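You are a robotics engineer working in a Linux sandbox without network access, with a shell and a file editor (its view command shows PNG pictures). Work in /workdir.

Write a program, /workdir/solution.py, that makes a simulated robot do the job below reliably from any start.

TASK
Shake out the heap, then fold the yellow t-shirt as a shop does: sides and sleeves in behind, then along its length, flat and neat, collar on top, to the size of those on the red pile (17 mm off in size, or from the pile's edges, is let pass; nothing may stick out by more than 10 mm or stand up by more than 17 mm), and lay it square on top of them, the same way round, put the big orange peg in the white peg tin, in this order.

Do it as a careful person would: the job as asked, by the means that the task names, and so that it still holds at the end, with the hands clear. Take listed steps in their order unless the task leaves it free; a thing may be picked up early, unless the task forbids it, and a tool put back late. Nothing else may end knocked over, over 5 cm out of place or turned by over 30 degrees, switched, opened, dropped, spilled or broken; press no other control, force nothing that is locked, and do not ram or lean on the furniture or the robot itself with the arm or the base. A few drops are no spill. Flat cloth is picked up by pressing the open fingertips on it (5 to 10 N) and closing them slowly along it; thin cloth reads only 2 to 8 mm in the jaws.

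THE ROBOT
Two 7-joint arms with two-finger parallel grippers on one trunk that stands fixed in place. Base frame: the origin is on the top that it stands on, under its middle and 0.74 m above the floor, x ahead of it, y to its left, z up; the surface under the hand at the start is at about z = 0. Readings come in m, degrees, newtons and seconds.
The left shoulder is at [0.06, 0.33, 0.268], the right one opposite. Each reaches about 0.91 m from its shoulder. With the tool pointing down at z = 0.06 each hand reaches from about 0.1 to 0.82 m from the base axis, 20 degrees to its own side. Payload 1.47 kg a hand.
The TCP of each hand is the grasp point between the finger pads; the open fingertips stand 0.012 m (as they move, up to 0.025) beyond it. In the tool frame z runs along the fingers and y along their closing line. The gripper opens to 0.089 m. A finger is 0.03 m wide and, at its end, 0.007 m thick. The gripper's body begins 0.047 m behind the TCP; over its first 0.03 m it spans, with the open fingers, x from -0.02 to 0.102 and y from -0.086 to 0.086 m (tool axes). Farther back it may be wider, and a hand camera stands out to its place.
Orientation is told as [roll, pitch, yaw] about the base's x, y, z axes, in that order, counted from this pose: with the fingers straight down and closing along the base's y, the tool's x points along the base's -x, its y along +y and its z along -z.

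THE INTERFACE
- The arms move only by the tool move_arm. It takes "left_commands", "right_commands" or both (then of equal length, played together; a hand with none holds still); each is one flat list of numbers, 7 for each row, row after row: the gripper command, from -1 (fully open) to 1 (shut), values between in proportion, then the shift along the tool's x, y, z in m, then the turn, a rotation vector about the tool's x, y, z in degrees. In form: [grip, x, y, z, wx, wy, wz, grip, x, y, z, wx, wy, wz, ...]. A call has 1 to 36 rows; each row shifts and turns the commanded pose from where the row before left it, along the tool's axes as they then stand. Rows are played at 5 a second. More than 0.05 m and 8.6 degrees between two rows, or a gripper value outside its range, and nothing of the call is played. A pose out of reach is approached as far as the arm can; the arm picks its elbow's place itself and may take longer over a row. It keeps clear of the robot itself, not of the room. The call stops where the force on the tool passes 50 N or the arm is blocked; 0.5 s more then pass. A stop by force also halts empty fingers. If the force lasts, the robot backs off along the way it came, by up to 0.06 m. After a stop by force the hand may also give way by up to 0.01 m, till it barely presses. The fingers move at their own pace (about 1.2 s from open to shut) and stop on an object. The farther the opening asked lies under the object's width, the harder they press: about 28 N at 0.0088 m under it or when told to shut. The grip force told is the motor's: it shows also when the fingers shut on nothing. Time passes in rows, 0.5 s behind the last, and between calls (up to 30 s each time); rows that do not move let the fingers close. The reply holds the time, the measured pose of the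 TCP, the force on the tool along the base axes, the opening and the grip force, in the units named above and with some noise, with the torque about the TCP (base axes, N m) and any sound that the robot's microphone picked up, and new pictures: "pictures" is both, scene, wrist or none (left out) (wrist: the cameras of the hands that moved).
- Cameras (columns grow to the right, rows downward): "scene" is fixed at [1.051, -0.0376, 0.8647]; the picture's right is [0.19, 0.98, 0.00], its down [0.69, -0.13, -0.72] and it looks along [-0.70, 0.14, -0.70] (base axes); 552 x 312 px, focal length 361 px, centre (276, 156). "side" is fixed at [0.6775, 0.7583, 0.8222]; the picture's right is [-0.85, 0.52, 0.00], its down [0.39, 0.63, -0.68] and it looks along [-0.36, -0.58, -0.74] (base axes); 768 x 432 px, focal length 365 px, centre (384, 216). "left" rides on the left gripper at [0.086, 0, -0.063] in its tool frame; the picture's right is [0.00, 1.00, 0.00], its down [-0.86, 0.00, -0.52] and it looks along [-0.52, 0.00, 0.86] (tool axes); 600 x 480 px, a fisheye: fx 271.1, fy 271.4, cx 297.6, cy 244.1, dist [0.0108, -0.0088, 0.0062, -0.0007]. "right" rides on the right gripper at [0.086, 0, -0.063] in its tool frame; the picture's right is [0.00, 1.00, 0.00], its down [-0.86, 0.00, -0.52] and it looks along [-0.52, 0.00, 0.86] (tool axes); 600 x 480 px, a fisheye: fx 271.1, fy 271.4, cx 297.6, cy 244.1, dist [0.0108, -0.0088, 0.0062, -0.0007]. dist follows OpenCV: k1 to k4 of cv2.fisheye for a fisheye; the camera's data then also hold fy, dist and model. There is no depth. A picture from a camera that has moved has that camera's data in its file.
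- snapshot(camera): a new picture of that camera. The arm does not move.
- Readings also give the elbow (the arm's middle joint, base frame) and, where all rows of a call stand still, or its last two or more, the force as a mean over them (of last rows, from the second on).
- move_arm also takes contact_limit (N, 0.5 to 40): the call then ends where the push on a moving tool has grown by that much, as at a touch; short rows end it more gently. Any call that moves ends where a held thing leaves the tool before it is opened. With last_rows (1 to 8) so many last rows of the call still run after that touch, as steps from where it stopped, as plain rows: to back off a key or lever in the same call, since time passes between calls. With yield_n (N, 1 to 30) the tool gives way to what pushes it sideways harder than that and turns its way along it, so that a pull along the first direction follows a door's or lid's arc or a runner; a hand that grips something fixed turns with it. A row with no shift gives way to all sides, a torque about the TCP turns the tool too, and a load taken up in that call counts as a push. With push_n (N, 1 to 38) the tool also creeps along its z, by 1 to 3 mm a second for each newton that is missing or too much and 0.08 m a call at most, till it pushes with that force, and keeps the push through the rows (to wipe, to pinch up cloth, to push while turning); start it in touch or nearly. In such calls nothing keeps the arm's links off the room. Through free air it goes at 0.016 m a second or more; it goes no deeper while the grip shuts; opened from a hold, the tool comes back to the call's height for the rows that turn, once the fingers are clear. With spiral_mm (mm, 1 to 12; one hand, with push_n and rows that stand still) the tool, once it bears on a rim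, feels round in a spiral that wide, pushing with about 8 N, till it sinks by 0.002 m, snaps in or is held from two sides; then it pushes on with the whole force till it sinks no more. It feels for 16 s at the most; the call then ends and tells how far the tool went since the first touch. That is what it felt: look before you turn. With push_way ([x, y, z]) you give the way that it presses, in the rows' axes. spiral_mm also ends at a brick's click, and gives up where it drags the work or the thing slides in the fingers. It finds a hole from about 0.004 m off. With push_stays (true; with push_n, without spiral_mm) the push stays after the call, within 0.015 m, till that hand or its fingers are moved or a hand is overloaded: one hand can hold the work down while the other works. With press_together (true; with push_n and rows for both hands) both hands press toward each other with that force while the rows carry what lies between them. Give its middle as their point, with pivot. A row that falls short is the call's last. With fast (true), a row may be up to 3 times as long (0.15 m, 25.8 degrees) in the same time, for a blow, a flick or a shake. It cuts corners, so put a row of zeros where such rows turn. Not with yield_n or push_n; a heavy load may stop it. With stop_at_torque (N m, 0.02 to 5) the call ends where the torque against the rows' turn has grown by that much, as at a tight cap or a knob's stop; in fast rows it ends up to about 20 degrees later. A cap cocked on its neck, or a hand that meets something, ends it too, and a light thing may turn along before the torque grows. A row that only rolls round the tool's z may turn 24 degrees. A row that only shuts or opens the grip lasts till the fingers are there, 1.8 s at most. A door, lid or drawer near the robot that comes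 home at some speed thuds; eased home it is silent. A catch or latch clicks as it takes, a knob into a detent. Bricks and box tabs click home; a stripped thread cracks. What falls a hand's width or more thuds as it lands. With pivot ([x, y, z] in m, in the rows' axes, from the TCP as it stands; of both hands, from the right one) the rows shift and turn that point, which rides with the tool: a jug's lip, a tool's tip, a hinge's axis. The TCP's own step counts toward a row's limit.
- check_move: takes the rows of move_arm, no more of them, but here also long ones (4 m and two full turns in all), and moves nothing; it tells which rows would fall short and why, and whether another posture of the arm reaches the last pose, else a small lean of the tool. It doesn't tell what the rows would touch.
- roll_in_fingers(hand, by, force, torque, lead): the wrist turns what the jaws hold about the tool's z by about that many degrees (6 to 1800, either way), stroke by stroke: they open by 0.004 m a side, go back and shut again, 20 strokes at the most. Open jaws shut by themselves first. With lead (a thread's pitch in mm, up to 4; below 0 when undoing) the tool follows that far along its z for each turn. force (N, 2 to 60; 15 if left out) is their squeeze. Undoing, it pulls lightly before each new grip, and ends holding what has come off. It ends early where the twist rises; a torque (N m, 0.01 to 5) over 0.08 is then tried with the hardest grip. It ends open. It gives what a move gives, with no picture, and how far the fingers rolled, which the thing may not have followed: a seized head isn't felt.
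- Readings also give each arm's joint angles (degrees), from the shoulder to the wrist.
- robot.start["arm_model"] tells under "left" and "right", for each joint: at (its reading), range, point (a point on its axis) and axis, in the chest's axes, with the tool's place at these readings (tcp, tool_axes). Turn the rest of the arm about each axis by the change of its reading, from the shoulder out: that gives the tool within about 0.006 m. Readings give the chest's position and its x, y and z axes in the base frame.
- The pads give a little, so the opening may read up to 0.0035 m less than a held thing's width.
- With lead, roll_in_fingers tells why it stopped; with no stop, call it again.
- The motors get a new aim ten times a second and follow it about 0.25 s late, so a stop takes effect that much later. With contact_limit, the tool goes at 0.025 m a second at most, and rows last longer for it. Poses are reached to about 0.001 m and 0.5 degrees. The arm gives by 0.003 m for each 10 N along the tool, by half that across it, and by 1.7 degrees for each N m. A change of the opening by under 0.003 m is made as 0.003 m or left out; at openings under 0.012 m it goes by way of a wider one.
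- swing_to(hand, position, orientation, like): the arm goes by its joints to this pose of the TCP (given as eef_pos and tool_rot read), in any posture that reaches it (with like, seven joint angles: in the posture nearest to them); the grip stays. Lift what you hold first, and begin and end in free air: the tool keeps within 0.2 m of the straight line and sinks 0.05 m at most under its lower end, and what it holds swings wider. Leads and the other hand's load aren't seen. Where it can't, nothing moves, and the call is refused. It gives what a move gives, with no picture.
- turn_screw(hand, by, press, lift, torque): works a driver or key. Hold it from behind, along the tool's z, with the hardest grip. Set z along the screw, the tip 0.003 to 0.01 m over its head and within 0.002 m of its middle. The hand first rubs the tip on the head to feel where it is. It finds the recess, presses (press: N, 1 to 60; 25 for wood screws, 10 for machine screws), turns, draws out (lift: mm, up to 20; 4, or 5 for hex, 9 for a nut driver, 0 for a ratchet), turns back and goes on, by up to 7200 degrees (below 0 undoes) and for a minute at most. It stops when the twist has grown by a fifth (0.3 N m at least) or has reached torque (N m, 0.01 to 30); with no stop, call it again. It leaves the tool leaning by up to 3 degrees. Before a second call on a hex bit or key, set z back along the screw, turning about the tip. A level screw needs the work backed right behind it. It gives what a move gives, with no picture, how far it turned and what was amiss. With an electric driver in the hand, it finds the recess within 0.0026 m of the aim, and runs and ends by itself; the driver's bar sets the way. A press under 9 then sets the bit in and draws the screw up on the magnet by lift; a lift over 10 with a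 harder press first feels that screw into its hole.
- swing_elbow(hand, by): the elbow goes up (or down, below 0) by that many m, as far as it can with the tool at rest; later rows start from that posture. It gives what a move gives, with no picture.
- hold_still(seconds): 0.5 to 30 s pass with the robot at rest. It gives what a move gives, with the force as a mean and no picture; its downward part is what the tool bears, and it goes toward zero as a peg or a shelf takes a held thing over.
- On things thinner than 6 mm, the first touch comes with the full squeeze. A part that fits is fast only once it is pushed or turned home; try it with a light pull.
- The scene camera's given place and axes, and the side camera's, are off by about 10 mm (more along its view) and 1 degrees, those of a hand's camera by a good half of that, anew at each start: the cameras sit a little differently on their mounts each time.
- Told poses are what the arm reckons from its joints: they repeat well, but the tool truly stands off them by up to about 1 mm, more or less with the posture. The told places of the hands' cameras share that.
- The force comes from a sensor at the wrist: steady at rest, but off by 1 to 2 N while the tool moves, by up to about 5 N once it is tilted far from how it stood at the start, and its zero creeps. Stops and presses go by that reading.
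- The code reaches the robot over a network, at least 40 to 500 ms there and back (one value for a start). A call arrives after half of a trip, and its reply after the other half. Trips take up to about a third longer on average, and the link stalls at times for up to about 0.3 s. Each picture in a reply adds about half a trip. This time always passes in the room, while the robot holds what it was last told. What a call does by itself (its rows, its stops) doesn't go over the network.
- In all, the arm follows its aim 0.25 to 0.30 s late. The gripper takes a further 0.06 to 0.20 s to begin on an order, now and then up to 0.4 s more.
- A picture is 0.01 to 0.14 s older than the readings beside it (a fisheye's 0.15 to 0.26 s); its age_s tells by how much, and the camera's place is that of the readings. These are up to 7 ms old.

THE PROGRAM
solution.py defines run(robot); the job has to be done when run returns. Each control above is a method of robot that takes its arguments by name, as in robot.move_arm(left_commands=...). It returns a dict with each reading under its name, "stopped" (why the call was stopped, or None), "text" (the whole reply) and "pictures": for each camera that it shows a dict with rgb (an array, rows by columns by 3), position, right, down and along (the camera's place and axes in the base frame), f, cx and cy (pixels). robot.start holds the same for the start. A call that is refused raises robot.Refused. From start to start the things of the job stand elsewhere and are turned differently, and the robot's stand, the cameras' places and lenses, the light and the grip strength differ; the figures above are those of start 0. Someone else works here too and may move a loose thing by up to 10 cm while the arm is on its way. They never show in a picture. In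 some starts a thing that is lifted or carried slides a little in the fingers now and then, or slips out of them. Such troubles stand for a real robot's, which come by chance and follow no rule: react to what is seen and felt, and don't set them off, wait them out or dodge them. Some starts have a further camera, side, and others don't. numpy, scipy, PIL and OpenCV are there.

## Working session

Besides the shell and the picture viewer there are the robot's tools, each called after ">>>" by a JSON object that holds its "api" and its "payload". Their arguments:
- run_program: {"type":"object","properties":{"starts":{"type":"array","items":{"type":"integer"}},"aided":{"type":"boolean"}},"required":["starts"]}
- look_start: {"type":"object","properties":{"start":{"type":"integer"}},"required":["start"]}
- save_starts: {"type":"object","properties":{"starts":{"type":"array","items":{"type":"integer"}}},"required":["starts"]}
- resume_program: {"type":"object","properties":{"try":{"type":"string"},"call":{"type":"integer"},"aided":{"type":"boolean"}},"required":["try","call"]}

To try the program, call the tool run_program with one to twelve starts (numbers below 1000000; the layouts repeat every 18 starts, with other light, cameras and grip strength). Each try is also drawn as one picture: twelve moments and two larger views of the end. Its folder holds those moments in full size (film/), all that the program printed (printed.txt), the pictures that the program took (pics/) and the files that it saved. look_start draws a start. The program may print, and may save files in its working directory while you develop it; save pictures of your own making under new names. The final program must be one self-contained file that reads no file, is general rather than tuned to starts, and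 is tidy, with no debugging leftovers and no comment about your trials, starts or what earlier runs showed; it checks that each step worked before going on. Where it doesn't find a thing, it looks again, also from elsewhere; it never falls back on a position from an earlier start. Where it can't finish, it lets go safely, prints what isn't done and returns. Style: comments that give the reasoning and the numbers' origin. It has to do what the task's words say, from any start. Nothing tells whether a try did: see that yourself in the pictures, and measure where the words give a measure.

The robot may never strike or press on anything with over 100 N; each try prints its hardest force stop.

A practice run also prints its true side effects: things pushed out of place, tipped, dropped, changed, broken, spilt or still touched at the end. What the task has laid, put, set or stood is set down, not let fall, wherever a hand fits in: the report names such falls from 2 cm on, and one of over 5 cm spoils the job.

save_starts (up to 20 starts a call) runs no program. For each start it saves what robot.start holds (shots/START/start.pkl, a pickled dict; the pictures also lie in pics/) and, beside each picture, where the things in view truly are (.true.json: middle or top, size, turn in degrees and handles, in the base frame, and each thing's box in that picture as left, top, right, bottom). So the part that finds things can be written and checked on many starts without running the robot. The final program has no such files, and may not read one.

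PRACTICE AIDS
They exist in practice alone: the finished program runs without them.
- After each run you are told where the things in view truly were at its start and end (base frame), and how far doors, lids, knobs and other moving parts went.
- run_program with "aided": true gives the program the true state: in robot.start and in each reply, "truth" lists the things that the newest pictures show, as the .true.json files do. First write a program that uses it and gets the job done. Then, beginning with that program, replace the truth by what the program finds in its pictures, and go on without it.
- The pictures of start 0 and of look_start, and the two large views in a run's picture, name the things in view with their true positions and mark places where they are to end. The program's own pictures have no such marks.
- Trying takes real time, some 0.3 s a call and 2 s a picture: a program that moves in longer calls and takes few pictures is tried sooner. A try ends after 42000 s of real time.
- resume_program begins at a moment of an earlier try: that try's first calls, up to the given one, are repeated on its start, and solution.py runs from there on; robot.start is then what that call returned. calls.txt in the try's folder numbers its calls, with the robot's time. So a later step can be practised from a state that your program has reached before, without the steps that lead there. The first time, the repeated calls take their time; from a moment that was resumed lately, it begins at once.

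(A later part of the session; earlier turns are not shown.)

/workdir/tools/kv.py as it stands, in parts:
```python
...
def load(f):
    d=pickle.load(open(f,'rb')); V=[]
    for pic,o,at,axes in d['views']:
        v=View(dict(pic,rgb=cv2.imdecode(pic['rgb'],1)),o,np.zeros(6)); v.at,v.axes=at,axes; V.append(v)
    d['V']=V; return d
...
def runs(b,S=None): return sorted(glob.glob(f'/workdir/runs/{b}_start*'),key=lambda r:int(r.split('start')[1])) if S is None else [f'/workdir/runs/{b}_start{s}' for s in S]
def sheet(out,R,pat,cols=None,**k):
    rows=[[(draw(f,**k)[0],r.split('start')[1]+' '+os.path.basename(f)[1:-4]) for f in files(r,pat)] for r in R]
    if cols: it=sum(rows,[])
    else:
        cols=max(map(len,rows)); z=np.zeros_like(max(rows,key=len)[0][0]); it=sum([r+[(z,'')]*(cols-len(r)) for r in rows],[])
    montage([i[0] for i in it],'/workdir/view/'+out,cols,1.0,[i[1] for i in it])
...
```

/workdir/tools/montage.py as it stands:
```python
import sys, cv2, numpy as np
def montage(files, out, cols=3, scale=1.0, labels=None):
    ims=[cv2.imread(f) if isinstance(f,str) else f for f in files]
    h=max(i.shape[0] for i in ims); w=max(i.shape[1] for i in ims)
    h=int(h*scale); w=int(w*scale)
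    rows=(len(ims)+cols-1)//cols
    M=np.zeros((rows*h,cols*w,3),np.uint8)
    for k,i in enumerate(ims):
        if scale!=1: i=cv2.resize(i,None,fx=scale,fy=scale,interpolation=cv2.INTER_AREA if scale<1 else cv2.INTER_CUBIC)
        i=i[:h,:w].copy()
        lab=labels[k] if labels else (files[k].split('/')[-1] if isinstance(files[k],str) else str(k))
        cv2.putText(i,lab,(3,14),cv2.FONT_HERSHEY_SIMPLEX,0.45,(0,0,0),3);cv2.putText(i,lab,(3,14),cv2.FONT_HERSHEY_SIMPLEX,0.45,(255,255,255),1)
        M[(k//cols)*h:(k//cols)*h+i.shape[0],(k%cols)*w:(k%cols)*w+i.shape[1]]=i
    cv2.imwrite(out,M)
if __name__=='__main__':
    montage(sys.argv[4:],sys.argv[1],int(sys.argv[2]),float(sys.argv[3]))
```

>>> {"api": "run_program", "payload": {"starts": [0,1,2,3,4,5,7,9,13,15,16,17], "aided": true}}

```text
start 0: the program ran to its end; ended at 79 s after 30 calls; force stops 0; side effects: none; picture: runs/017_start0/film.png
truly, at the start (base frame, m): yellow t-shirt middle [0.572, 0.541, 0.032], its own corners (two of the hem, then the upper outer ends) [[0.494, 0.527, 0.001], [0.565, 0.544, 0.001], [0.633, 0.45, 0.001], [0.508, 0.611, 0.001]], the middle of its top edge [0.658, 0.529, 0.005], 20% lying open; big orange peg middle [0.241, -0.28, 0.008], turned 5.0 degrees; white peg tin top [0.376, -0.403, 0.004], turned 172.0 degrees; folded red t-shirt middle [0.24, 0.526, 0.031], turned -110.0 degrees; folded red t-shirt middle [0.236, 0.533, 0.01], turned -112.0 degrees; teal swim shorts middle [0.545, -0.371, 0.031], its own corners (two of the hem, then the upper outer ends) [[0.502, -0.339, 0.001], [0.531, -0.451, 0.001], [0.578, -0.413, 0.004], [0.599, -0.378, 0.001]], the middle of its top edge [0.655, -0.394, 0.02], 24% lying open; white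 peg tin middle [0.376, -0.403, 0.03], turned -98.0 degrees
truly, at the end (base frame, m): yellow t-shirt middle [0.406, 0.025, 0.017], its own corners (two of the hem, then the upper outer ends) [[0.42, 0.077, 0.002], [0.425, 0.062, 0.002], [0.393, -0.217, 0.005], [0.458, 0.209, 0.001]], the middle of its top edge [0.437, -0.011, 0.002], 42% lying open; big orange peg middle [0.241, -0.28, 0.008], turned 5.0 degrees; white peg tin top [0.376, -0.403, 0.004], turned 172.0 degrees; white peg tin middle [0.376, -0.403, 0.03], turned -98.0 degrees; teal swim shorts middle [0.545, -0.371, 0.031], its own corners (two of the hem, then the upper outer ends) [[0.502, -0.339, 0.001], [0.531, -0.451, 0.001], [0.578, -0.413, 0.004], [0.599, -0.378, 0.001]], the middle of its top edge [0.655, -0.394, 0.02], 24% lying open
SETBACK a hand fell short of its place
~~~~~~~~~~~~~~~~~~~~~~~~~~~~~~~~~~^^
  File "solution.py", line 225, in play
    raise Setback(reply["stopped"] or "a hand fell short of its place")
<run_path>.Setback: a hand fell short of its place

real 963 calls 30

start 1: the program ran to its end; ended at 274 s after 87 calls; force stops 1, the hardest at 50 N; side effects: none; picture: runs/017_start1/film.png
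truly, at the start (base frame, m): yellow t-shirt middle [0.58, 0.581, 0.032], its own corners (two of the hem, then the upper outer ends) [[0.502, 0.573, 0.001], [0.574, 0.585, 0.001], [0.635, 0.486, 0.001], [0.521, 0.655, 0.001]], the middle of its top edge [0.665, 0.563, 0.005], 20% lying open; big orange peg middle [0.297, -0.254, 0.008], turned -26.0 degrees; white peg tin top [0.372, -0.382, 0.004], turned -163.0 degrees; folded red t-shirt middle [0.329, 0.521, 0.031], turned -66.0 degrees; white peg tin middle [0.372, -0.382, 0.03], turned -73.0 degrees; folded red t-shirt middle [0.321, 0.523, 0.01], turned -68.0 degrees
truly, at the end (base frame, m): yellow t-shirt middle [0.35, 0.027, 0.008], its own corners (two of the hem, then the upper outer ends) [[0.567, 0.073, 0.023], [0.564, 0.02, 0.018], [0.261, 0.043, 0.016], [0.269, 0.013, 0.014]], the middle of its top edge [0.153, 0.017, 0.002], 52% lying open; big orange peg middle [0.377, -0.383, 0.012], turned 87.0 degrees; white peg tin top [0.375, -0.382, 0.004], turned -164.0 degrees; white peg tin middle [0.375, -0.382, 0.03], turned -74.0 degrees; teal swim shorts middle [0.595, -0.37, 0.031], its own corners (two of the hem, then the upper outer ends) [[0.552, -0.339, 0.001], [0.582, -0.451, 0.001], [0.628, -0.412, 0.004], [0.649, -0.378, 0.001]], the middle of its top edge [0.705, -0.394, 0.02], 24% lying open; folded red t-shirt middle [0.329, 0.521, 0.031], turned -66.0 degrees; folded red t-shirt middle [0.321, 0.523, 0.01], turned -68.0 degrees
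SETBACK stopped in row 5 (right hand): the force on the tool passed its limit at 50 N (the readings are from after the stop); the commanded pose is now the measured one
(); print('peg ok', file=sys.stderr)
    ~~~~~~~~~~~~~~^^
  File "solution.py", line 1065, in put_peg_away
    raise Setback("the peg is not in the tin")
<run_path>.Setback: the peg is not in the tin

real 2978 calls 87

start 2: the program ran to its end; ended at 227 s after 87 calls; force stops 1, the hardest at 50 N; side effects: none; picture: runs/017_start2/film.png
truly, at the start (base frame, m): yellow t-shirt middle [0.523, 0.472, 0.032], its own corners (two of the hem, then the upper outer ends) [[0.444, 0.482, 0.001], [0.517, 0.477, 0.001], [0.553, 0.366, 0.001], [0.483, 0.558, 0.001]], the middle of its top edge [0.601, 0.435, 0.005], 21% lying open; big orange peg middle [0.212, -0.23, 0.008], turned 10.0 degrees; white peg tin top [0.324, -0.349, 0.004], turned 161.0 degrees; orange hand towel middle [0.74, 0.152, 0.573], its own corners [[0.736, 0.301, 0.428], [0.722, 0.008, 0.423], [0.743, 0.004, 0.432], [0.748, 0.301, 0.427]], 5% lying open
truly, at the end (base frame, m): yellow t-shirt middle [0.342, 0.04, 0.007], its own corners (two of the hem, then the upper outer ends) [[0.561, 0.085, 0.01], [0.553, 0.013, 0.012], [0.257, 0.057, 0.012], [0.257, 0.012, 0.013]], the middle of its top edge [0.148, 0.038, 0.002], 54% lying open; big orange peg middle [0.324, -0.349, 0.012], turned 91.0 degrees; white peg tin top [0.324, -0.35, 0.004], turned 161.0 degrees; white peg tin middle [0.324, -0.35, 0.03], turned -109.0 degrees; teal swim shorts middle [0.495, -0.371, 0.031], its own corners (two of the hem, then the upper outer ends) [[0.452, -0.339, 0.001], [0.481, -0.451, 0.001],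 [0.528, -0.413, 0.004], [0.549, -0.378, 0.001]], the middle of its top edge [0.605, -0.394, 0.02], 24% lying open; folded red t-shirt middle [0.206, 0.546, 0.031], turned -82.0 degrees; folded red t-shirt middle [0.199, 0.551, 0.01], turned -84.0 degrees
SETBACK stopped in row 5 (right hand): the force on the tool passed its limit at 50 N (the readings are from after the stop); the commanded pose is now the measured one
(); print('peg ok', file=sys.stderr)
    ~~~~~~~~~~~~~~^^
  File "solution.py", line 1065, in put_peg_away
    raise Setback("the peg is not in the tin")
<run_path>.Setback: the peg is not in the tin

real 2611 calls 87

start 3: the program ran to its end; ended at 235 s after 83 calls; force stops 1, the hardest at 50 N; side effects: none; picture: runs/017_start3/film.png
truly, at the start (base frame, m): yellow t-shirt middle [0.621, 0.594, 0.032], its own corners (two of the hem, then the upper outer ends) [[0.541, 0.592, 0.001], [0.614, 0.598, 0.001], [0.667, 0.494, 0.001], [0.568, 0.673, 0.001]], the middle of its top edge [0.704, 0.568, 0.005], 21% lying open; big orange peg middle [0.297, -0.214, 0.008], turned 7.0 degrees; white peg tin top [0.399, -0.333, 0.004], turned -173.0 degrees; folded red t-shirt middle [0.335, 0.575, 0.031], turned -90.0 degrees; folded red t-shirt middle [0.329, 0.58, 0.01], turned -93.0 degrees; white peg tin middle [0.399, -0.333, 0.03], turned -83.0 degrees; teal swim shorts middle [0.595, -0.321, 0.031], its own corners (two of the hem, then the upper outer ends) [[0.552, -0.289, 0.001], [0.581, -0.401, 0.001], [0.628, -0.363, 0.004], [0.649, -0.329, 0.001]], the middle of its top edge [0.705, -0.344, 0.02], 24% lying open
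truly, at the end (base frame, m): yellow t-shirt middle [0.404, 0.063, 0.007], its own corners (two of the hem, then the upper outer ends) [[0.626, 0.091, 0.011], [0.61, 0.031, 0.024], [0.324, 0.081, 0.016], [0.328, 0.081, 0.011]], the middle of its top edge [0.214, 0.067, 0.002], 54% lying open; big orange peg middle [0.399, -0.334, 0.012], turned 92.0 degrees; white peg tin top [0.4, -0.333, 0.004], turned -173.0 degrees; white peg tin middle [0.4, -0.333, 0.03], turned -83.0 degrees; teal swim shorts middle [0.595, -0.321, 0.031], its own corners (two of the hem, then the upper outer ends) [[0.552, -0.289, 0.001], [0.581, -0.401, 0.001], [0.628, -0.363, 0.004], [0.649, -0.329, 0.001]], the middle of its top edge [0.705, -0.344, 0.02], 24% lying open; folded red t-shirt middle [0.335, 0.575, 0.031], turned -90.0 degrees; folded red t-shirt middle [0.329, 0.58, 0.01], turned -93.0 degrees
SETBACK stopped in row 5 (left hand): the force on the tool passed its limit at 50 N (the readings are from after the stop); the commanded pose is now the measured one
(); print('peg ok', file=sys.stderr)
    ~~~~~~~~~~~~~~^^
  File "solution.py", line 1065, in put_peg_away
    raise Setback("the peg is not in the tin")
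<run_path>.Setback: the peg is not in the tin

real 2716 calls 83

start 4: the program ran to its end; ended at 192 s after 70 calls; force stops 1, the hardest at 50 N; side effects: none; picture: runs/017_start4/film.png
truly, at the start (base frame, m): yellow t-shirt middle [0.595, 0.464, 0.032], its own corners (two of the hem, then the upper outer ends) [[0.517, 0.479, 0.001], [0.59, 0.469, 0.001], [0.619, 0.356, 0.001], [0.561, 0.552, 0.001]], the middle of its top edge [0.671, 0.422, 0.005], 20% lying open; big orange peg middle [0.309, -0.285, 0.008], turned -2.0 degrees; white peg tin top [0.42, -0.354, 0.004], turned -151.0 degrees; white peg tin middle [0.42, -0.354, 0.03], turned -61.0 degrees; folded red t-shirt middle [0.304, 0.53, 0.031], turned -102.0 degrees; folded red t-shirt middle [0.299, 0.537, 0.01], turned -105.0 degrees
truly, at the end (base frame, m): yellow t-shirt middle [0.393, -0.008, 0.008], its own corners (two of the hem, then the upper outer ends) [[0.613, 0.012, 0.023], [0.603, -0.057, 0.017], [0.305, -0.052, 0.012], [0.324, 0.024, 0.028]], the middle of its top edge [0.199, 0.005, 0.002], 52% lying open; big orange peg middle [0.42, -0.355, 0.012], turned 92.0 degrees; white peg tin top [0.42, -0.354, 0.004], turned -151.0 degrees; white peg tin middle [0.42, -0.354, 0.03], turned -61.0 degrees; teal swim shorts middle [0.595, -0.371, 0.031], its own corners (two of the hem, then the upper outer ends) [[0.552, -0.339, 0.001], [0.581, -0.451, 0.001], [0.628, -0.413, 0.004], [0.649, -0.379, 0.001]], the middle of its top edge [0.705, -0.394, 0.02], 24% lying open; folded red t-shirt middle [0.304, 0.53, 0.031], turned -102.0 degrees; folded red t-shirt middle [0.299, 0.537, 0.01], turned -105.0 degrees
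SETBACK stopped in row 5 (left hand): the force on the tool passed its limit at 50 N (the readings are from after the stop); the commanded pose is now the measured one
(); print('peg ok', file=sys.stderr)
    ~~~~~~~~~~~~~~^^
  File "solution.py", line 1065, in put_peg_away
    raise Setback("the peg is not in the tin")
<run_path>.Setback: the peg is not in the tin

real 2463 calls 70

start 5: the program ran to its end; ended at 169 s after 57 calls; force stops 2, the hardest at 62 N; side effects: none; picture: runs/017_start5/film.png
truly, at the start (base frame, m): yellow t-shirt middle [0.596, 0.315, 0.032], its own corners (two of the hem, then the upper outer ends) [[0.518, 0.305, 0.001], [0.589, 0.318, 0.001], [0.653, 0.221, 0.001], [0.536, 0.388, 0.001]], the middle of its top edge [0.682, 0.299, 0.005], 21% lying open; big orange peg middle [0.311, -0.439, 0.008], turned 1.0 degrees; white peg tin top [0.341, -0.543, 0.004], turned 21.0 degrees
truly, at the end (base frame, m): yellow t-shirt middle [0.467, 0.017, 0.005], its own corners (two of the hem, then the upper outer ends) [[0.671, 0.11, 0.028], [0.469, 0.243, 0.017], [0.22, 0.083, 0.013], [0.601, -0.204, 0.011]], the middle of its top edge [0.353, -0.126, 0.002], 90% lying open; big orange peg middle [0.311, -0.439, 0.008], turned 1.0 degrees; white peg tin top [0.341, -0.543, 0.004], turned 21.0 degrees; folded red t-shirt middle [0.32, 0.402, 0.031], turned -95.0 degrees; folded red t-shirt middle [0.314, 0.408, 0.01], turned -98.0 degrees; folded blue swim shorts middle [0.573, 0.064, -0.177], turned -89.0 degrees; folded blue swim shorts middle [0.558, 0.063, -0.193], turned -91.0 degrees
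not flat
SETBACK stopped in row 11 (left hand): the force on the tool passed its limit at 50 N (the readings are from after the stop); the commanded pose is now the measured one
path>.Setback: stopped in row 6 (right hand): the force on the tool passed its limit at 62 N (the readings are from after the stop) (hand on the other arm); the commanded pose is now the measured one

real 2256 calls 57

start 7: the program ran to its end; ended at 278 s after 87 calls; force stops 1, the hardest at 50 N; side effects: none; picture: runs/017_start7/film.png
truly, at the start (base frame, m): yellow t-shirt middle [0.564, 0.561, 0.032], its own corners (two of the hem, then the upper outer ends) [[0.485, 0.558, 0.001], [0.558, 0.565, 0.001], [0.612, 0.461, 0.001], [0.511, 0.639, 0.001]], the middle of its top edge [0.648, 0.537, 0.005], 21% lying open; big orange peg middle [0.259, -0.231, 0.008], turned 14.0 degrees; white peg tin top [0.331, -0.358, 0.004], turned -178.0 degrees; folded red t-shirt middle [0.291, 0.521, 0.031], turned -82.0 degrees; white peg tin middle [0.331, -0.358, 0.03], turned -88.0 degrees; folded red t-shirt middle [0.285, 0.526, 0.01], turned -85.0 degrees
truly, at the end (base frame, m): yellow t-shirt middle [0.366, 0.047, 0.008], its own corners (two of the hem, then the upper outer ends) [[0.586, 0.064, 0.022], [0.58, 0.02, 0.017], [0.277, 0.063, 0.022], [0.288, 0.091, 0.017]], the middle of its top edge [0.17, 0.055, 0.004], 50% lying open; big orange peg middle [0.335, -0.361, 0.012], turned 89.0 degrees; white peg tin top [0.333, -0.358, 0.004], turned -178.0 degrees; white peg tin middle [0.333, -0.358, 0.03], turned -88.0 degrees; teal swim shorts middle [0.545, -0.371, 0.031], its own corners (two of the hem, then the upper outer ends) [[0.502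, -0.339, 0.001], [0.531, -0.451, 0.001], [0.578, -0.413, 0.004], [0.599, -0.378, 0.001]], the middle of its top edge [0.655, -0.394, 0.02], 24% lying open; folded red t-shirt middle [0.291, 0.521, 0.031], turned -82.0 degrees; folded red t-shirt middle [0.285, 0.526, 0.01], turned -85.0 degrees
SETBACK stopped in row 6 (right hand): the force on the tool passed its limit at 50 N (the readings are from after the stop); the commanded pose is now the measured one
(); print('peg ok', file=sys.stderr)
    ~~~~~~~~~~~~~~^^
  File "solution.py", line 1065, in put_peg_away
    raise Setback("the peg is not in the tin")
<run_path>.Setback: the peg is not in the tin

real 3071 calls 87

start 9: the program ran to its end; ended at 246 s after 90 calls; force stops 1, the hardest at 50 N; side effects: ws peg is still touched; picture: runs/017_start9/film.png
truly, at the start (base frame, m): yellow t-shirt middle [0.605, 0.409, 0.032], its own corners (two of the hem, then the upper outer ends) [[0.526, 0.404, 0.001], [0.598, 0.413, 0.001], [0.655, 0.311, 0.001], [0.55, 0.486, 0.001]], the middle of its top edge [0.689, 0.387, 0.005], 21% lying open; big orange peg middle [0.301, -0.406, 0.008], turned -10.0 degrees; white peg tin top [0.366, -0.536, 0.004], turned 156.0 degrees; folded red t-shirt middle [0.294, 0.398, 0.031], turned -77.0 degrees; folded red t-shirt middle [0.287, 0.402, 0.01], turned -80.0 degrees; white peg tin middle [0.366, -0.536, 0.03], turned -114.0 degrees; teal swim shorts middle [0.595, -0.521, 0.031], its own corners (two of the hem, then the upper outer ends) [[0.552, -0.489, 0.001], [0.581, -0.601, 0.001], [0.628, -0.563, 0.004], [0.648, -0.529, 0.001]], the middle of its top edge [0.705, -0.544, 0.02], 24% lying open
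truly, at the end (base frame, m): yellow t-shirt middle [0.396, 0.005, 0.007], its own corners (two of the hem, then the upper outer ends) [[0.618, 0.027, 0.01], [0.607, -0.031, 0.021], [0.289, 0.039, 0.027], [0.311, 0.054, 0.016]], the middle of its top edge [0.204, 0.016, 0.002], 52% lying open; big orange peg middle [0.367, -0.546, 0.159], turned 88.0 degrees; white peg tin top [0.366, -0.537, 0.004], turned 155.0 degrees; white peg tin middle [0.366, -0.537, 0.03], turned -115.0 degrees; folded red t-shirt middle [0.294, 0.398, 0.031], turned -77.0 degrees; teal swim shorts middle [0.595, -0.521, 0.031], its own corners (two of the hem, then the upper outer ends) [[0.552, -0.489, 0.001], [0.581, -0.601, 0.001], [0.628, -0.563, 0.004], [0.648, -0.529, 0.001]], the middle of its top edge [0.705, -0.544, 0.02], 24% lying open; folded red t-shirt middle [0.287, 0.402, 0.01], turned -80.0 degrees
SETBACK stopped in row 5 (left hand): the force on the tool passed its limit at 50 N (the readings are from after the stop); the commanded pose is now the measured one
 ok', file=sys.stderr)
    ~~~~~~~~~~~~~~^^
  File "solution.py", line 1059, in put_peg_away
    raise Setback("the peg does not go into the tin")
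<run_path>.Setback: the peg does not go into the tin

real 2722 calls 90

start 13: the program ran to its end; ended at 201 s after 72 calls; force stops 0; side effects: none; picture: runs/017_start13/film.png
truly, at the start (base frame, m): yellow t-shirt middle [0.541, 0.174, 0.032], its own corners (two of the hem, then the upper outer ends) [[0.462, 0.185, 0.001], [0.535, 0.179, 0.001], [0.57, 0.068, 0.001], [0.502, 0.26, 0.001]], the middle of its top edge [0.619, 0.136, 0.005], 21% lying open; big orange peg middle [0.248, -0.556, 0.008], turned 19.0 degrees; white peg tin top [0.294, -0.683, 0.004], turned -70.0 degrees; white peg tin middle [0.294, -0.683, 0.03], turned 20.0 degrees; folded red t-shirt middle [0.291, 0.216, 0.031], turned -102.0 degrees; folded red t-shirt middle [0.286, 0.222, 0.01], turned -105.0 degrees
truly, at the end (base frame, m): yellow t-shirt middle [0.401, -0.22, 0.004], its own corners (two of the hem, then the upper outer ends) [[0.627, -0.056, 0.002], [0.617, -0.374, 0.002], [0.315, -0.41, 0.001], [0.305, 0.016, 0.004]], the middle of its top edge [0.205, -0.224, 0.002], 96% lying open; big orange peg middle [0.298, -0.685, 0.012], turned 88.0 degrees; white peg tin top [0.296, -0.683, 0.004], turned -71.0 degrees; white peg tin middle [0.296, -0.683, 0.03], turned 19.0 degrees; folded red t-shirt middle [0.291, 0.221, 0.031], turned -102.0 degrees; folded red t-shirt middle [0.286, 0.224, 0.01], turned -104.0 degrees; teal swim shorts middle [0.545, -0.671, 0.031], its own corners (two of the hem, then the upper outer ends) [[0.502, -0.639, 0.001], [0.531, -0.751, 0.001], [0.578, -0.713, 0.004], [0.598, -0.678, 0.001]], the middle of its top edge [0.655, -0.694, 0.02], 24% lying open
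SETBACK a hand fell short of its place
(); print('peg ok', file=sys.stderr)
    ~~~~~~~~~~~~~~^^
  File "solution.py", line 1065, in put_peg_away
    raise Setback("the peg is not in the tin")
<run_path>.Setback: the peg is not in the tin

real 2542 calls 72

start 15: the program ran to its end; ended at 189 s after 71 calls; force stops 1, the hardest at 50 N; side effects: none; picture: runs/017_start15/film.png
truly, at the start (base frame, m): yellow t-shirt middle [0.616, 0.438, 0.032], its own corners (two of the hem, then the upper outer ends) [[0.537, 0.434, 0.001], [0.609, 0.442, 0.001], [0.665, 0.339, 0.001], [0.561, 0.515, 0.001]], the middle of its top edge [0.7, 0.415, 0.005], 21% lying open; big orange peg middle [0.292, -0.411, 0.008], turned -15.0 degrees; white peg tin top [0.344, -0.507, 0.004], turned -157.0 degrees; folded red t-shirt middle [0.294, 0.375, 0.031], turned -84.0 degrees; folded red t-shirt middle [0.287, 0.38, 0.01], turned -86.0 degrees
truly, at the end (base frame, m): yellow t-shirt middle [0.393, -0.011, 0.007], its own corners (two of the hem, then the upper outer ends) [[0.617, 0.02, 0.011], [0.61, -0.053, 0.015], [0.307, -0.065, 0.012], [0.311, 0.048, 0.022]], the middle of its top edge [0.197, -0.008, 0.002], 55% lying open; big orange peg middle [0.347, -0.507, 0.012], turned 92.0 degrees; white peg tin top [0.345, -0.507, 0.004], turned -157.0 degrees; white peg tin middle [0.345, -0.507, 0.03], turned -67.0 degrees; folded red t-shirt middle [0.294, 0.375, 0.031], turned -84.0 degrees; folded red t-shirt middle [0.287, 0.38, 0.01], turned -86.0 degrees; teal swim shorts middle [0.595, -0.521, 0.031], its own corners (two of the hem, then the upper outer ends) [[0.552, -0.489, 0.001], [0.581, -0.601, 0.001], [0.628, -0.563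, 0.004], [0.648, -0.529, 0.001]], the middle of its top edge [0.705, -0.544, 0.02], 24% lying open
SETBACK stopped in row 10 (left hand): the force on the tool passed its limit at 50 N (the readings are from after the stop); the commanded pose is now the measured one
(); print('peg ok', file=sys.stderr)
    ~~~~~~~~~~~~~~^^
  File "solution.py", line 1065, in put_peg_away
    raise Setback("the peg is not in the tin")
<run_path>.Setback: the peg is not in the tin

real 2406 calls 71

start 16: the program ran to its end; ended at 72 s after 29 calls; force stops 0; side effects: none; picture: runs/017_start16/film.png
truly, at the start (base frame, m): yellow t-shirt middle [0.605, 0.315, 0.032], its own corners (two of the hem, then the upper outer ends) [[0.527, 0.329, 0.001], [0.599, 0.32, 0.001], [0.631, 0.208, 0.001], [0.569, 0.403, 0.001]], the middle of its top edge [0.682, 0.275, 0.005], 21% lying open; big orange peg middle [0.296, -0.533, 0.008], turned -4.0 degrees; white peg tin top [0.433, -0.628, 0.004], turned -176.0 degrees; white peg tin middle [0.433, -0.628, 0.03], turned -86.0 degrees; orange hand towel middle [0.84, -0.097, 0.573], its own corners [[0.836, 0.052, 0.428], [0.822, -0.242, 0.423], [0.843, -0.246, 0.432], [0.848, 0.051, 0.427]], 5% lying open
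truly, at the end (base frame, m): yellow t-shirt middle [0.393, -0.003, 0.016], its own corners (two of the hem, then the upper outer ends) [[0.392, 0.23, 0.049], [0.342, 0.036, 0.006], [0.391, -0.249, 0.001], [0.448, 0.093, 0.001]], the middle of its top edge [0.32, -0.037, 0.035], 39% lying open; big orange peg middle [0.296, -0.533, 0.008], turned -4.0 degrees; white peg tin top [0.433, -0.628, 0.004], turned -176.0 degrees; white peg tin middle [0.433, -0.628, 0.03], turned -86.0 degrees; teal swim shorts middle [0.595, -0.62, 0.031], its own corners (two of the hem, then the upper outer ends) [[0.552, -0.589, 0.001], [0.582, -0.701, 0.001], [0.628, -0.662, 0.004], [0.649, -0.628, 0.001]], the middle of its top edge [0.705, -0.644, 0.02], 24% lying open; folded blue swim shorts middle [0.573, -0.035, -0.177], turned -89.0 degrees; folded blue swim shorts middle [0.558, -0.036, -0.193], turned -91.0 degrees
SETBACK a hand fell short of its place
~~~~~~~~~~~~~~~~~~~~~~~~~~~~~~~~~~^^
  File "solution.py", line 225, in play
    raise Setback(reply["stopped"] or "a hand fell short of its place")
<run_path>.Setback: a hand fell short of its place

real 815 calls 29

start 17: the program ran to its end; ended at 239 s after 94 calls; force stops 0; side effects: none; picture: runs/017_start17/film.png
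truly, at the start (base frame, m): yellow t-shirt middle [0.557, 0.663, 0.032], its own corners (two of the hem, then the upper outer ends) [[0.479, 0.651, 0.001], [0.55, 0.666, 0.001], [0.616, 0.57, 0.001], [0.495, 0.734, 0.001]], the middle of its top edge [0.643, 0.649, 0.005], 20% lying open; big orange peg middle [0.257, -0.135, 0.008], turned -9.0 degrees; white peg tin top [0.315, -0.302, 0.004], turned -172.0 degrees; folded red t-shirt middle [0.289, 0.621, 0.031], turned -61.0 degrees; folded red t-shirt middle [0.281, 0.623, 0.01], turned -64.0 degrees; teal swim shorts middle [0.545, -0.271, 0.031], its own corners (two of the hem, then the upper outer ends) [[0.502, -0.239, 0.001], [0.531, -0.351, 0.001], [0.578, -0.313, 0.004], [0.599, -0.278, 0.001]], the middle of its top edge [0.655, -0.294, 0.02], 24% lying open
truly, at the end (base frame, m): yellow t-shirt middle [0.301, 0.626, 0.056], its own corners (two of the hem, then the upper outer ends) [[0.368, 0.708, 0.043], [0.34, 0.652, 0.055], [0.312, 0.582, 0.051], [0.307, 0.724, 0.047]], the middle of its top edge [0.392, 0.66, 0.043], 26% lying open; big orange peg middle [0.32, -0.305, 0.012], turned 89.0 degrees; white peg tin top [0.318, -0.302, 0.004], turned -172.0 degrees; white peg tin middle [0.318, -0.302, 0.03], turned -82.0 degrees; teal swim shorts middle [0.545, -0.271, 0.031], its own corners (two of the hem, then the upper outer ends) [[0.502, -0.239, 0.001], [0.531, -0.351, 0.001], [0.578, -0.313, 0.004], [0.599, -0.278, 0.001]], the middle of its top edge [0.655, -0.294, 0.02], 24% lying open; folded red t-shirt middle [0.289, 0.621, 0.031], turned -61.0 degrees; folded red t-shirt middle [0.281, 0.623, 0.01], turned -64.0 degrees
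folded 0.190 x 0.221 out 0.002
stacked 0.182 x 0.232 out 0.009
[-0.01  -0.026]
patted 0.183 x 0.233 out 0.010
peg ok
real 3139 calls 94
```

```bash
cd /workdir; for s in 1 2 3 4 7 9 15; do echo == $s; grep -v '^      >\|Y corners' runs/017_start$s/log.txt | grep -B3 -A2 'passed its limit' | cut -c1-200; done; for s in 0 16 13 5; do echo == $s;  grep -v 'Y corners' runs/017_start$s/log.txt | grep -m1 -B9 -A2 'Traceback\|Trying again' | cut -c1-260; done
```

```text
== 1
#69 move_ take_shoulders/take t=217.8 (+3.4) real 27 
      l [0.166 0.084 0.022] yaw 92 lean [5. 0.] F [-0.1, -0.2, -0.3] o 0.0425 q [30, -23, 50, 170, 28, 28, 143]
      r [ 0.165 -0.045  0.02 ] yaw -88 lean [5. 0.] F [-0.2, -0.1, 0.1] o 0.0418 q [30, -13, 47, 164, 12, 24, 153]
#70 move_ take_shoulders/take t=220.7 (+2.9) real 64 stopped in row 5 (right hand): the force on the tool passed its limit at 50 N (the readings are from after the stop); the commanded pose is now the
      l [0.171 0.083 0.003] yaw 91 lean [6. 0.] F [1.0, -0.7, 1.0] o 0.0184 q [30, -15, 46, 171, 13, 19, 155]
      r [ 0.168 -0.04   0.004] yaw -87 lean [6. 0.] F [0.7, 0.3, 2.5] o 0.0022 q [22, -7, 53, 164, -1, 19, 162]
--
    ~~~~~~~~~~~~~~~~~~~~~~~~~~~~~~~~~~~~~~~~~~~~~~~~~~~~~~~~~~~~~~^^^^^^^^^^^^^^^^^^^^^^^^^
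  File "solution.py", line 225, in play
    raise Setback(reply["stopped"] or "a hand fell short of its place")
<run_path>.Setback: stopped in row 5 (right hand): the force on the tool passed its limit at 50 N (the readings are from after the stop); the commanded pose is now the measured one
#71 move_ _run_code/let_go t=224.0 (+3.3) real 60 
      l [0.171 0.084 0.179] yaw 92 lean [10.  0.] F [-0.5, 0.3, -0.6] o 0.0353 q [41, -50, 30, 158, 15, 64, 148]
== 2
#67 move_ take_shoulders/take t=179.3 (+3.0) real 17 
      l [0.158 0.101 0.021] yaw 90 lean [4. 0.] F [0.1, 0.3, 0.1] o 0.0419 q [42, -25, 38, 174, 23, 28, 146]
      r [ 0.158 -0.028  0.021] yaw -87 lean [ 5. -0.] F [-0.2, 0.0, 0.2] o 0.0422 q [28, -10, 49, 161, 7, 25, 158]
#68 move_ take_shoulders/take t=181.2 (+1.9) real 32 stopped in row 5 (right hand): the force on the tool passed its limit at 50 N (the readings are from after the stop); the commanded pose is now the
      l [0.163 0.099 0.004] yaw 90 lean [ 7. -0.] F [0.7, 0.1, 2.8] o 0.0149 q [42, -18, 36, 175, 12, 19, 155]
      r [ 0.164 -0.022  0.003] yaw -86 lean [5. 0.] F [0.6, 0.1, 3.4] o 0.0208 q [19, -3, 55, 160, -8, 20, 167]
--
    ~~~~~~~~~~~~~~~~~~~~~~~~~~~~~~~~~~~~~~~~~~~~~~~~~~~~~~~~~~~~~~^^^^^^^^^^^^^^^^^^^^^^^^^
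  File "solution.py", line 225, in play
    raise Setback(reply["stopped"] or "a hand fell short of its place")
<run_path>.Setback: stopped in row 5 (right hand): the force on the tool passed its limit at 50 N (the readings are from after the stop); the commanded pose is now the measured one
#69 move_ _run_code/let_go t=184.3 (+3.1) real 57 
      l [0.163 0.098 0.179] yaw 90 lean [10. -0.] F [0.5, 0.6, 0.1] o 0.0353 q [49, -53, 24, 161, 11, 66, 150]
== 3
#62 move_ take_shoulders/take t=183.2 (+3.2) real 14 
      l [0.217 0.135 0.02 ] yaw 87 lean [ 5. -0.] F [-0.4, -0.1, 0.1] o 0.0416 q [40, -23, 18, 176, 7, 23, 137]
      r [0.211 0.008 0.021] yaw -93 lean [ 4. -0.] F [0.2, 0.1, 0.0] o 0.0416 q [25, 3, 42, 151, -13, 27, 172]
#63 move_ take_shoulders/take t=186.7 (+3.5) real 63 stopped in row 5 (left hand): the force on the tool passed its limit at 50 N (the readings are from after the stop); the commanded pose is now the 
      l [0.224 0.133 0.003] yaw 87 lean [ 7. -0.] F [0.3, -0.1, 2.0] o 0.0188 q [35, -16, 22, 176, 2, 15, 141]
      r [0.22  0.009 0.003] yaw -93 lean [ 7. -0.] F [-0.1, 0.4, 1.8] o 0.0024 q [142, 18, -68, 150, 25, 23, 145]
--
    ~~~~~~~~~~~~~~~~~~~~~~~~~~~~~~~~~~~~~~~~~~~~~~~~~~~~~~~~~~~~~~^^^^^^^^^^^^^^^^^^^^^^^^^
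  File "solution.py", line 225, in play
    raise Setback(reply["stopped"] or "a hand fell short of its place")
<run_path>.Setback: stopped in row 5 (left hand): the force on the tool passed its limit at 50 N (the readings are from after the stop); the commanded pose is now the measured one
#64 move_ _run_code/let_go t=189.1 (+2.4) real 46 
      l [0.223 0.133 0.179] yaw 86 lean [10. -1.] F [-0.1, -0.5, 0.0] o 0.0348 q [42, -53, 14, 163, 5, 63, 136]
== 4
#53 move_ take_shoulders/take t=146.8 (+2.7) real 17 
      l [0.203 0.06  0.02 ] yaw 89 lean [5. 0.] F [-0.1, 0.1, 0.2] o 0.0416 q [22, -13, 47, 164, 12, 24, 146]
      r [ 0.211 -0.068  0.019] yaw -91 lean [ 4. -0.] F [0.3, -0.2, 0.0] o 0.042 q [19, -14, 48, 164, 15, 24, 144]
#54 move_ take_shoulders/take t=148.5 (+1.7) real 46 stopped in row 5 (left hand): the force on the tool passed its limit at 50 N (the readings are from after the stop); the commanded pose is now the 
      l [0.209 0.056 0.003] yaw 89 lean [ 6. -0.] F [-1.1, 0.0, 4.1] o 0.0044 q [14, -6, 52, 164, 0, 18, 154]
      r [ 0.217 -0.062  0.004] yaw -90 lean [6. 0.] F [1.6, -0.2, 6.1] o 0.0044 q [11, -7, 54, 164, 3, 18, 152]
--
    ~~~~~~~~~~~~~~~~~~~~~~~~~~~~~~~~~~~~~~~~~~~~~~~~~~~~~~~~~~~~~~^^^^^^^^^^^^^^^^^^^^^^^^^
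  File "solution.py", line 225, in play
    raise Setback(reply["stopped"] or "a hand fell short of its place")
<run_path>.Setback: stopped in row 5 (left hand): the force on the tool passed its limit at 50 N (the readings are from after the stop); the commanded pose is now the measured one
#55 move_ _run_code/let_go t=151.8 (+3.3) real 87 
      l [0.207 0.057 0.179] yaw 88 lean [10. -0.] F [-0.2, 0.1, -0.1] o 0.0348 q [32, -42, 34, 153, 15, 59, 140]
== 7
#66 move_ take_shoulders/take t=213.9 (+4.2) real 27 
      l [0.175 0.118 0.021] yaw 88 lean [ 5. -0.] F [0.2, -0.2, 0.5] o 0.042 q [36, -28, 40, 176, 28, 28, 135]
      r [ 0.174 -0.012  0.021] yaw -88 lean [ 5. -0.] F [-0.4, -0.1, -0.3] o 0.0424 q [15, -6, 59, 157, 1, 25, 161]
#67 move_ take_shoulders/take t=219.0 (+5.1) real 102 stopped in row 6 (right hand): the force on the tool passed its limit at 50 N (the readings are from after the stop); the commanded pose is now th
      l [0.187 0.116 0.003] yaw 88 lean [ 9. -0.] F [0.3, -0.4, 2.4] o 0.0111 q [41, -19, 30, 178, 4, 16, 153]
      r [ 0.184 -0.01   0.004] yaw -87 lean [ 9. -0.] F [-0.2, -0.5, 3.7] o 0.0088 q [148, 3, -75, 157, -15, 20, 174]
--
    ~~~~~~~~~~~~~~~~~~~~~~~~~~~~~~~~~~~~~~~~~~~~~~~~~~~~~~~~~~~~~~^^^^^^^^^^^^^^^^^^^^^^^^^
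  File "solution.py", line 225, in play
    raise Setback(reply["stopped"] or "a hand fell short of its place")
<run_path>.Setback: stopped in row 6 (right hand): the force on the tool passed its limit at 50 N (the readings are from after the stop); the commanded pose is now the measured one
#68 move_ _run_code/let_go t=223.9 (+4.9) real 81 
      l [0.186 0.117 0.18 ] yaw 88 lean [10. -0.] F [0.1, -0.1, 0.2] o 0.0349 q [49, -54, 17, 162, 6, 65, 145]
== 9
#63 move_ take_shoulders/take t=180.1 (+3.1) real 22 
      l [0.206 0.075 0.021] yaw 87 lean [5. 0.] F [-0.2, 0.0, 0.1] o 0.0416 q [32, -14, 35, 166, 9, 23, 145]
      r [ 0.212 -0.052  0.02 ] yaw -94 lean [ 5. -0.] F [0.0, 0.0, 0.0] o 0.0416 q [28, -9, 38, 162, 3, 24, 157]
#64 move_ take_shoulders/take t=181.8 (+1.7) real 36 stopped in row 5 (left hand): the force on the tool passed its limit at 50 N (the readings are from after the stop); the commanded pose is now the 
      l [0.211 0.071 0.003] yaw 86 lean [ 7. -1.] F [0.8, -0.4, 2.7] o 0.0021 q [25, -8, 39, 167, -2, 16, 153]
      r [ 0.219 -0.047  0.005] yaw -93 lean [8. 0.] F [0.2, -0.2, 4.8] o 0.0125 q [22, -4, 42, 162, -15, 18, 171]
--
    ~~~~~~~~~~~~~~~~~~~~~~~~~~~~~~~~~~~~~~~~~~~~~~~~~~~~~~~~~~~~~~^^^^^^^^^^^^^^^^^^^^^^^^^
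  File "solution.py", line 225, in play
    raise Setback(reply["stopped"] or "a hand fell short of its place")
<run_path>.Setback: stopped in row 5 (left hand): the force on the tool passed its limit at 50 N (the readings are from after the stop); the commanded pose is now the measured one
#65 move_ _run_code/let_go t=184.9 (+3.1) real 61 
      l [0.211 0.071 0.178] yaw 87 lean [10. -1.] F [0.1, 0.0, 0.1] o 0.0351 q [39, -42, 26, 156, 10, 58, 140]
== 15
      l [0.411 0.062 0.26 ] yaw 90 lean [-0.  0.] F [-0.8, 0.2, 0.1] o 0.0888 q [30, -7, 7, 115, 1, 72, 126]
      r [ 0.411 -0.157  0.26 ] yaw -90 lean [ 0. -0.] F [0.0, 0.0, -0.2] o 0.0888 q [1, -18, 22, 125, 7, 72, 110]
   KEEP 7 ['fold_sides'] (array([ 0.411, -0.011]), np.float64(0.0785))
#53 move_ take_shoulders/take t=144.5 (+2.6) real 23 stopped in row 10 (left hand): the force on the tool passed its limit at 50 N (the readings are from after the stop); the commanded pose is now the
      l [0.201 0.05  0.002] yaw 90 lean [4. 0.] F [-1.4, 0.4, 4.7] o 0.0296 q [33, -4, 33, 162, -6, 19, 161]
      r [ 0.215 -0.078  0.003] yaw -89 lean [ 4. -0.] F [-0.1, 0.0, 4.8] o 0.0332 q [5, -12, 62, 166, 20, 20, 138]
--
    ~~~~~~~~~~~~~~~~~~~~~~~~~~~~~~~~~~~~~~~~~~~~~~~~~~~~~~~~~~~~~~^^^^^^^^^^^^^^^^^^^^^^^^^
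  File "solution.py", line 225, in play
    raise Setback(reply["stopped"] or "a hand fell short of its place")
<run_path>.Setback: stopped in row 10 (left hand): the force on the tool passed its limit at 50 N (the readings are from after the stop); the commanded pose is now the measured one
#54 move_ _run_code/let_go t=148.3 (+3.8) real 82 
      l [0.201 0.051 0.179] yaw 90 lean [10.  0.] F [-0.7, 0.4, 0.2] o 0.0344 q [42, -37, 25, 152, 7, 58, 151]
== 0
#25 move_ spread/shake t=69.7 (+2.2) real 59 
      l [0.409 0.179 0.453] yaw -0 lean [ 0. -0.] F [-0.6, 0.0, -0.6] o 0.0033 q [41, -13, -14, 88, -3, 104, 26]
#26 move_ spread/shake t=71.7 (+2.0) real 53 
      l [0.403 0.011 0.26 ] yaw -0 lean [ 0. -0.] F [-0.5, -0.5, -0.1] o 0.0033 q [46, -2, -3, 110, 0, 72, 43]
#27 move_ spread/shake t=73.7 (+2.0) real 61 
      l [ 0.393 -0.18   0.05 ] yaw -0 lean [ 0. -0.] F [-0.3, 0.3, 0.0] o 0.0033 q [57, 36, 0, 92, 0, 51, 57]
#28 move_ spread/shake t=76.3 (+2.6) real 64 
      l [ 0.39  -0.241  0.066] yaw -0 lean [ 0. -0.] F [-0.4, 0.1, 0.5] o 0.0299 q [60, 46, 1, 74, -1, 61, 60]
      > left hand out of reach, approached as far as the arm can: row 6 (row 6: the arm would meet the other arm; short by 0.022 m and 0.0 degrees)
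Trying again, since a hand fell short of its place.
#29 move_ spread/let_go t=77.7 (+1.4) real 3 
      l [ 0.391 -0.242  0.068] yaw -0 lean [ 0. -0.] F [-0.5, -0.2, 0.3] o 0.0352 q [60, 46, 1, 73, -1, 61, 60]
== 16
#24 move_ spread/shake t=60.9 (+2.1) real 56 
      l [0.41  0.139 0.454] yaw 0 lean [-0. -0.] F [0.0, -0.2, -0.8] o 0.0023 q [17, -8, 10, 84, 2, 104, 27]
#25 move_ spread/shake t=63.7 (+2.8) real 83 
      l [ 0.402 -0.027  0.26 ] yaw -0 lean [-0. -0.] F [0.1, 0.1, 0.1] o 0.0023 q [25, 3, 22, 104, -1, 73, 47]
#26 move_ spread/shake t=65.8 (+2.1) real 67 
      l [ 0.39  -0.216  0.05 ] yaw -0 lean [-0.  0.] F [-0.4, -0.2, -0.3] o 0.0023 q [44, 44, 20, 81, -16, 58, 68]
#27 move_ spread/shake t=68.3 (+2.5) real 58 
      l [ 0.389 -0.279  0.067] yaw 0 lean [-0.  0.] F [0.3, 0.1, 0.4] o 0.0296 q [52, 56, 19, 56, -16, 70, 68]
      > left hand out of reach, approached as far as the arm can: row 6 (row 6: the arm would meet the other arm; short by 0.021 m and 0.0 degrees)
Trying again, since a hand fell short of its place.
#28 move_ spread/let_go t=70.5 (+2.2) real 6 
      l [ 0.389 -0.279  0.067] yaw 0 lean [-0.  0.] F [-0.1, -0.1, 0.1] o 0.0343 q [52, 56, 19, 56, -16, 70, 68]
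== 13
      l [ 0.543 -0.14   0.114] yaw 0 lean [-0.  1.] F [0.1, 0.4, -0.3] o 0.0359 q [22, 55, 43, 60, -36, 78, 60]
      r [ 0.3   -0.355  0.113] yaw 0 lean [-0.  1.] F [0.1, 0.2, 0.1] o 0.0359 q [7, -43, -14, 168, -11, 55, 2]
#53 move_ take_side/take t=149.4 (+3.1) real 52 
      l [ 0.543 -0.286  0.006] yaw 1 lean [12. -9.] F [0.2, 0.1, -0.4] o 0.0015 q [42, 76, 33, 38, -41, 59, 67]
      r [ 0.299 -0.337  0.005] yaw 1 lean [-0.  7.] F [0.3, -0.4, 0.7] o 0.0032 q [15, -18, -26, 174, -3, 24, -8]
#54 move_ rest/free_sleeves t=152.2 (+2.8) real 74 
      l [ 0.543 -0.366  0.013] yaw 1 lean [ 20. -23.] F [0.6, 0.2, 1.0] o 0.0296 q [51, 87, 29, 22, -40, 45, 68]
      r [ 0.298 -0.429  0.012] yaw 1 lean [-0.  7.] F [-0.1, 0.3, -0.7] o 0.03 q [5, -16, -37, 169, -7, 28, -25]
      > left hand out of reach, approached as far as the arm can: row 7 (row 7: the arm is stretched; short by 0.013 m and 2.0 degrees)
Traceback (most recent call last):
  File "solution.py", line 1156, in main
    sh, o = j.spread(); print('FLAT', sh.origin, azimuth(sh.down)); rest(j, sh, o, pile)
== 5
#25 move_ spread/shake t=67.5 (+1.9) real 64 
      l [ 0.396 -0.176  0.048] yaw -0 lean [ 0. -0.] F [-0.1, 0.3, 0.5] o 0.0027 q [40, 38, 20, 92, -16, 52, 66]
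#26 move_ spread/shake t=70.2 (+2.7) real 70 
      l [ 0.393 -0.238  0.069] yaw -0 lean [ 0. -0.] F [0.2, -0.2, -0.1] o 0.0297 q [47, 47, 19, 74, -16, 62, 68]
      > left hand out of reach, approached as far as the arm can: row 6 (row 6: the arm would meet the other arm; short by 0.018 m and 0.0 degrees)
#27 move_ search/views_of t=72.5 (+2.3) real 11 
      l [ 0.393 -0.207  0.086] yaw 8 lean [0. 0.] F [0.1, 0.1, -0.1] o 0.0888 q [45, 40, 19, 83, -14, 60, 74]
      r [ 0.362 -0.322  0.26 ] yaw -90 lean [-0. -0.] F [-0.1, -0.2, 0.2] o 0.0888 q [8, -35, -5, 139, -3, 76, 94]
      > right hand out of reach, approached as far as the arm can: row 1 (row 1: the arm would meet the other arm; short by 0.013 m and 0.0 degrees)
Trying again, since a hand fell short of its place.
#28 move_ spread/let_go t=74.8 (+2.3) real 6 
      l [ 0.393 -0.206  0.18 ] yaw 8 lean [0. 0.] F [-0.1, -0.1, 0.0] o 0.0888 q [45, 35, 20, 74, -12, 73, 72]
```

```bash
cd /workdir && grep -A6 'take_shoulders' runs/017_start17/log.txt | cut -c1-230; grep -A7 '^#54' runs/017_start4/log.txt | cut -c1-400; grep '^5[34]' runs/017_start4/calls.txt | cut -c1-1500; for s in 7 15 5; do grep -A3 'fold_length/take' runs/014_start$s/log.txt | cut -c1-200; done; python3 - <<'E'
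import pickle,numpy as np
d=pickle.load(open('/workdir/shots/0/start.pkl','rb'))
for j in d['arm_model']['left']['joints'] if 'joints' in d['arm_model']['left'] else d['arm_model']['left'].items(): print(j)
E
```

```text
#54 move_ take_shoulders/take t=142.6 (+3.4) real 26 
      l [0.218 0.205 0.019] yaw 89 lean [-0.  4.] F [-0.4, 0.3, 0.7] o 0.042 q [22, -33, 29, 179, 22, 36, 117]
      r [0.205 0.079 0.019] yaw -88 lean [5. 0.] F [-0.3, 0.2, 0.3] o 0.042 q [48, 13, 23, 138, -19, 30, 175]
      Y corners [[0.626, 0.056, 0.003], [0.627, 0.219, 0.008], [0.22, 0.231, 0.007], [0.205, 0.056, 0.004]] own [[0.619, 0.174, 0.016], [0.612, 0.117, 0.019], [0.318, 0.09, 0.02], [0.294, 0.168, 0.03]] neck [0.203, 0.133, 0.002] t
#55 move_ take_shoulders/take t=145.5 (+2.9) real 70 
      l [0.235 0.204 0.007] yaw 88 lean [3. 5.] F [0.0, -0.3, 2.6] o 0.0036 q [21, -26, 28, 179, 14, 26, 122]
      r [0.221 0.078 0.006] yaw -88 lean [10.  0.] F [0.4, 0.9, 1.4] o 0.0033 q [83, 14, -12, 138, -16, 25, 174]
      Y corners [[0.624, 0.053, 0.003], [0.627, 0.219, 0.009], [0.23, 0.225, 0.012], [0.217, 0.052, 0.008]] own [[0.619, 0.173, 0.016], [0.612, 0.115, 0.019], [0.314, 0.09, 0.019], [0.292, 0.167, 0.03]] neck [0.22, 0.13, 0.016] to
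#56 move_ rest/fold_length t=148.7 (+3.2) real 89 
      l [0.505 0.199 0.141] yaw 89 lean [4. 0.] F [0.5, 0.3, 0.0] o 0.0036 q [3, 1, 14, 128, -2, 48, 107]
      r [0.507 0.072 0.148] yaw -88 lean [ 4. -0.] F [-0.3, 0.5, -0.1] o 0.0033 q [59, 27, -19, 92, 7, 60, 126]
#54 move_ take_shoulders/take t=148.5 (+1.7) real 46 stopped in row 5 (left hand): the force on the tool passed its limit at 50 N (the readings are from after the stop); the commanded pose is now the measured one
      l [0.209 0.056 0.003] yaw 89 lean [ 6. -0.] F [-1.1, 0.0, 4.1] o 0.0044 q [14, -6, 52, 164, 0, 18, 154]
      r [ 0.217 -0.062  0.004] yaw -90 lean [6. 0.] F [1.6, -0.2, 6.1] o 0.0044 q [11, -7, 54, 164, 3, 18, 152]
      > stops so far: 1, the hardest at 50 N
      > stopped in row 5 (left hand): the force on the tool passed its limit at 50 N (the readings are from after the stop); the commanded pose is now the measured one
      Y corners [[0.614, -0.105, 0.013], [0.622, 0.074, 0.012], [0.205, 0.077, 0.008], [0.219, -0.089, 0.005]] own [[0.613, 0.012, 0.023], [0.603, -0.056, 0.017], [0.298, -0.055, 0.014], [0.321, 0.024, 0.028]] neck [0.205, 0.003, 0.005] top 0.039 open 0.5
Traceback (most recent call last):
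  File "solution.py", line 1156, in main
53 146.8 s move_arm
54 148.5 s move_arm
#49 move_ fold_length/take t=197.1 (+4.6) real 60 
      l [0.55  0.104 0.008] yaw 92 lean [-10.  -0.] F [-0.4, 0.4, 1.4] o 0.0036 q [40, 37, -20, 100, 20, 56, 102]
      r [ 0.545 -0.039  0.008] yaw -89 lean [-10.  -0.] F [-1.3, 0.2, 2.9] o 0.004 q [48, 42, -24, 92, 24, 60, 103]
      Y corners [[0.538, -0.065, 0.003], [0.55, 0.114, 0.001], [0.204, 0.13, 0.012], [0.202, -0.028, 0.029]] own [[0.22, -0.035, 0.01], [0.218, 0.13, 0.016], [0.483, 0.078, 0.013], [0.432, 0.012, 0.02
('at', [64.88, -46.91, -36.62, 128.22, -25.83, 92.18, -143.12])
('range', [[-175.0, 175.0], [-116.0, 118.0], [-175.0, 175.0], [-3.0, 181.0], [-175.0, 175.0], [-95.0, 178.0], [-175.0, 175.0]])
('point', [[0.06, 0.33, 0.0], [0.06, 0.33, 0.0], [-0.0308, 0.5237, 0.2002], [0.0097, 0.511, 0.231], [0.3016, 0.334, 0.3136], [0.3016, 0.334, 0.3136], [0.3623, 0.2883, 0.2166]])
('axis', [[0.0, 0.0, -1.0], [0.9054, 0.4245, 0.0], [0.31, -0.6612, -0.6832], [0.5537, 0.7097, -0.4356], [-0.799, 0.6002, -0.0378], [0.6006, 0.7995, -0.0003], [0.0004, 0.0001, 1.0]])
('slides', [False, False, False, False, False, False, False])
('tcp', [0.3622, 0.2883, 0.0668])
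('tool_axes', [[-1.0, 0.0006, 0.0004], [0.0006, 1.0, -0.0001], [-0.0004, -0.0001, -1.0]])
```

```bash
cd /workdir && python3 - <<'E'
import sys; sys.path.insert(0,'tools')
from kv import *
sheet('a.png',runs('017',[1,2,3,4,7,9,13,15,17,5]),'spread|x.pkl|free|fold|stack|pat',cell=0.003,half=(0.27,0.29))
E
```

```text
(no output)
```

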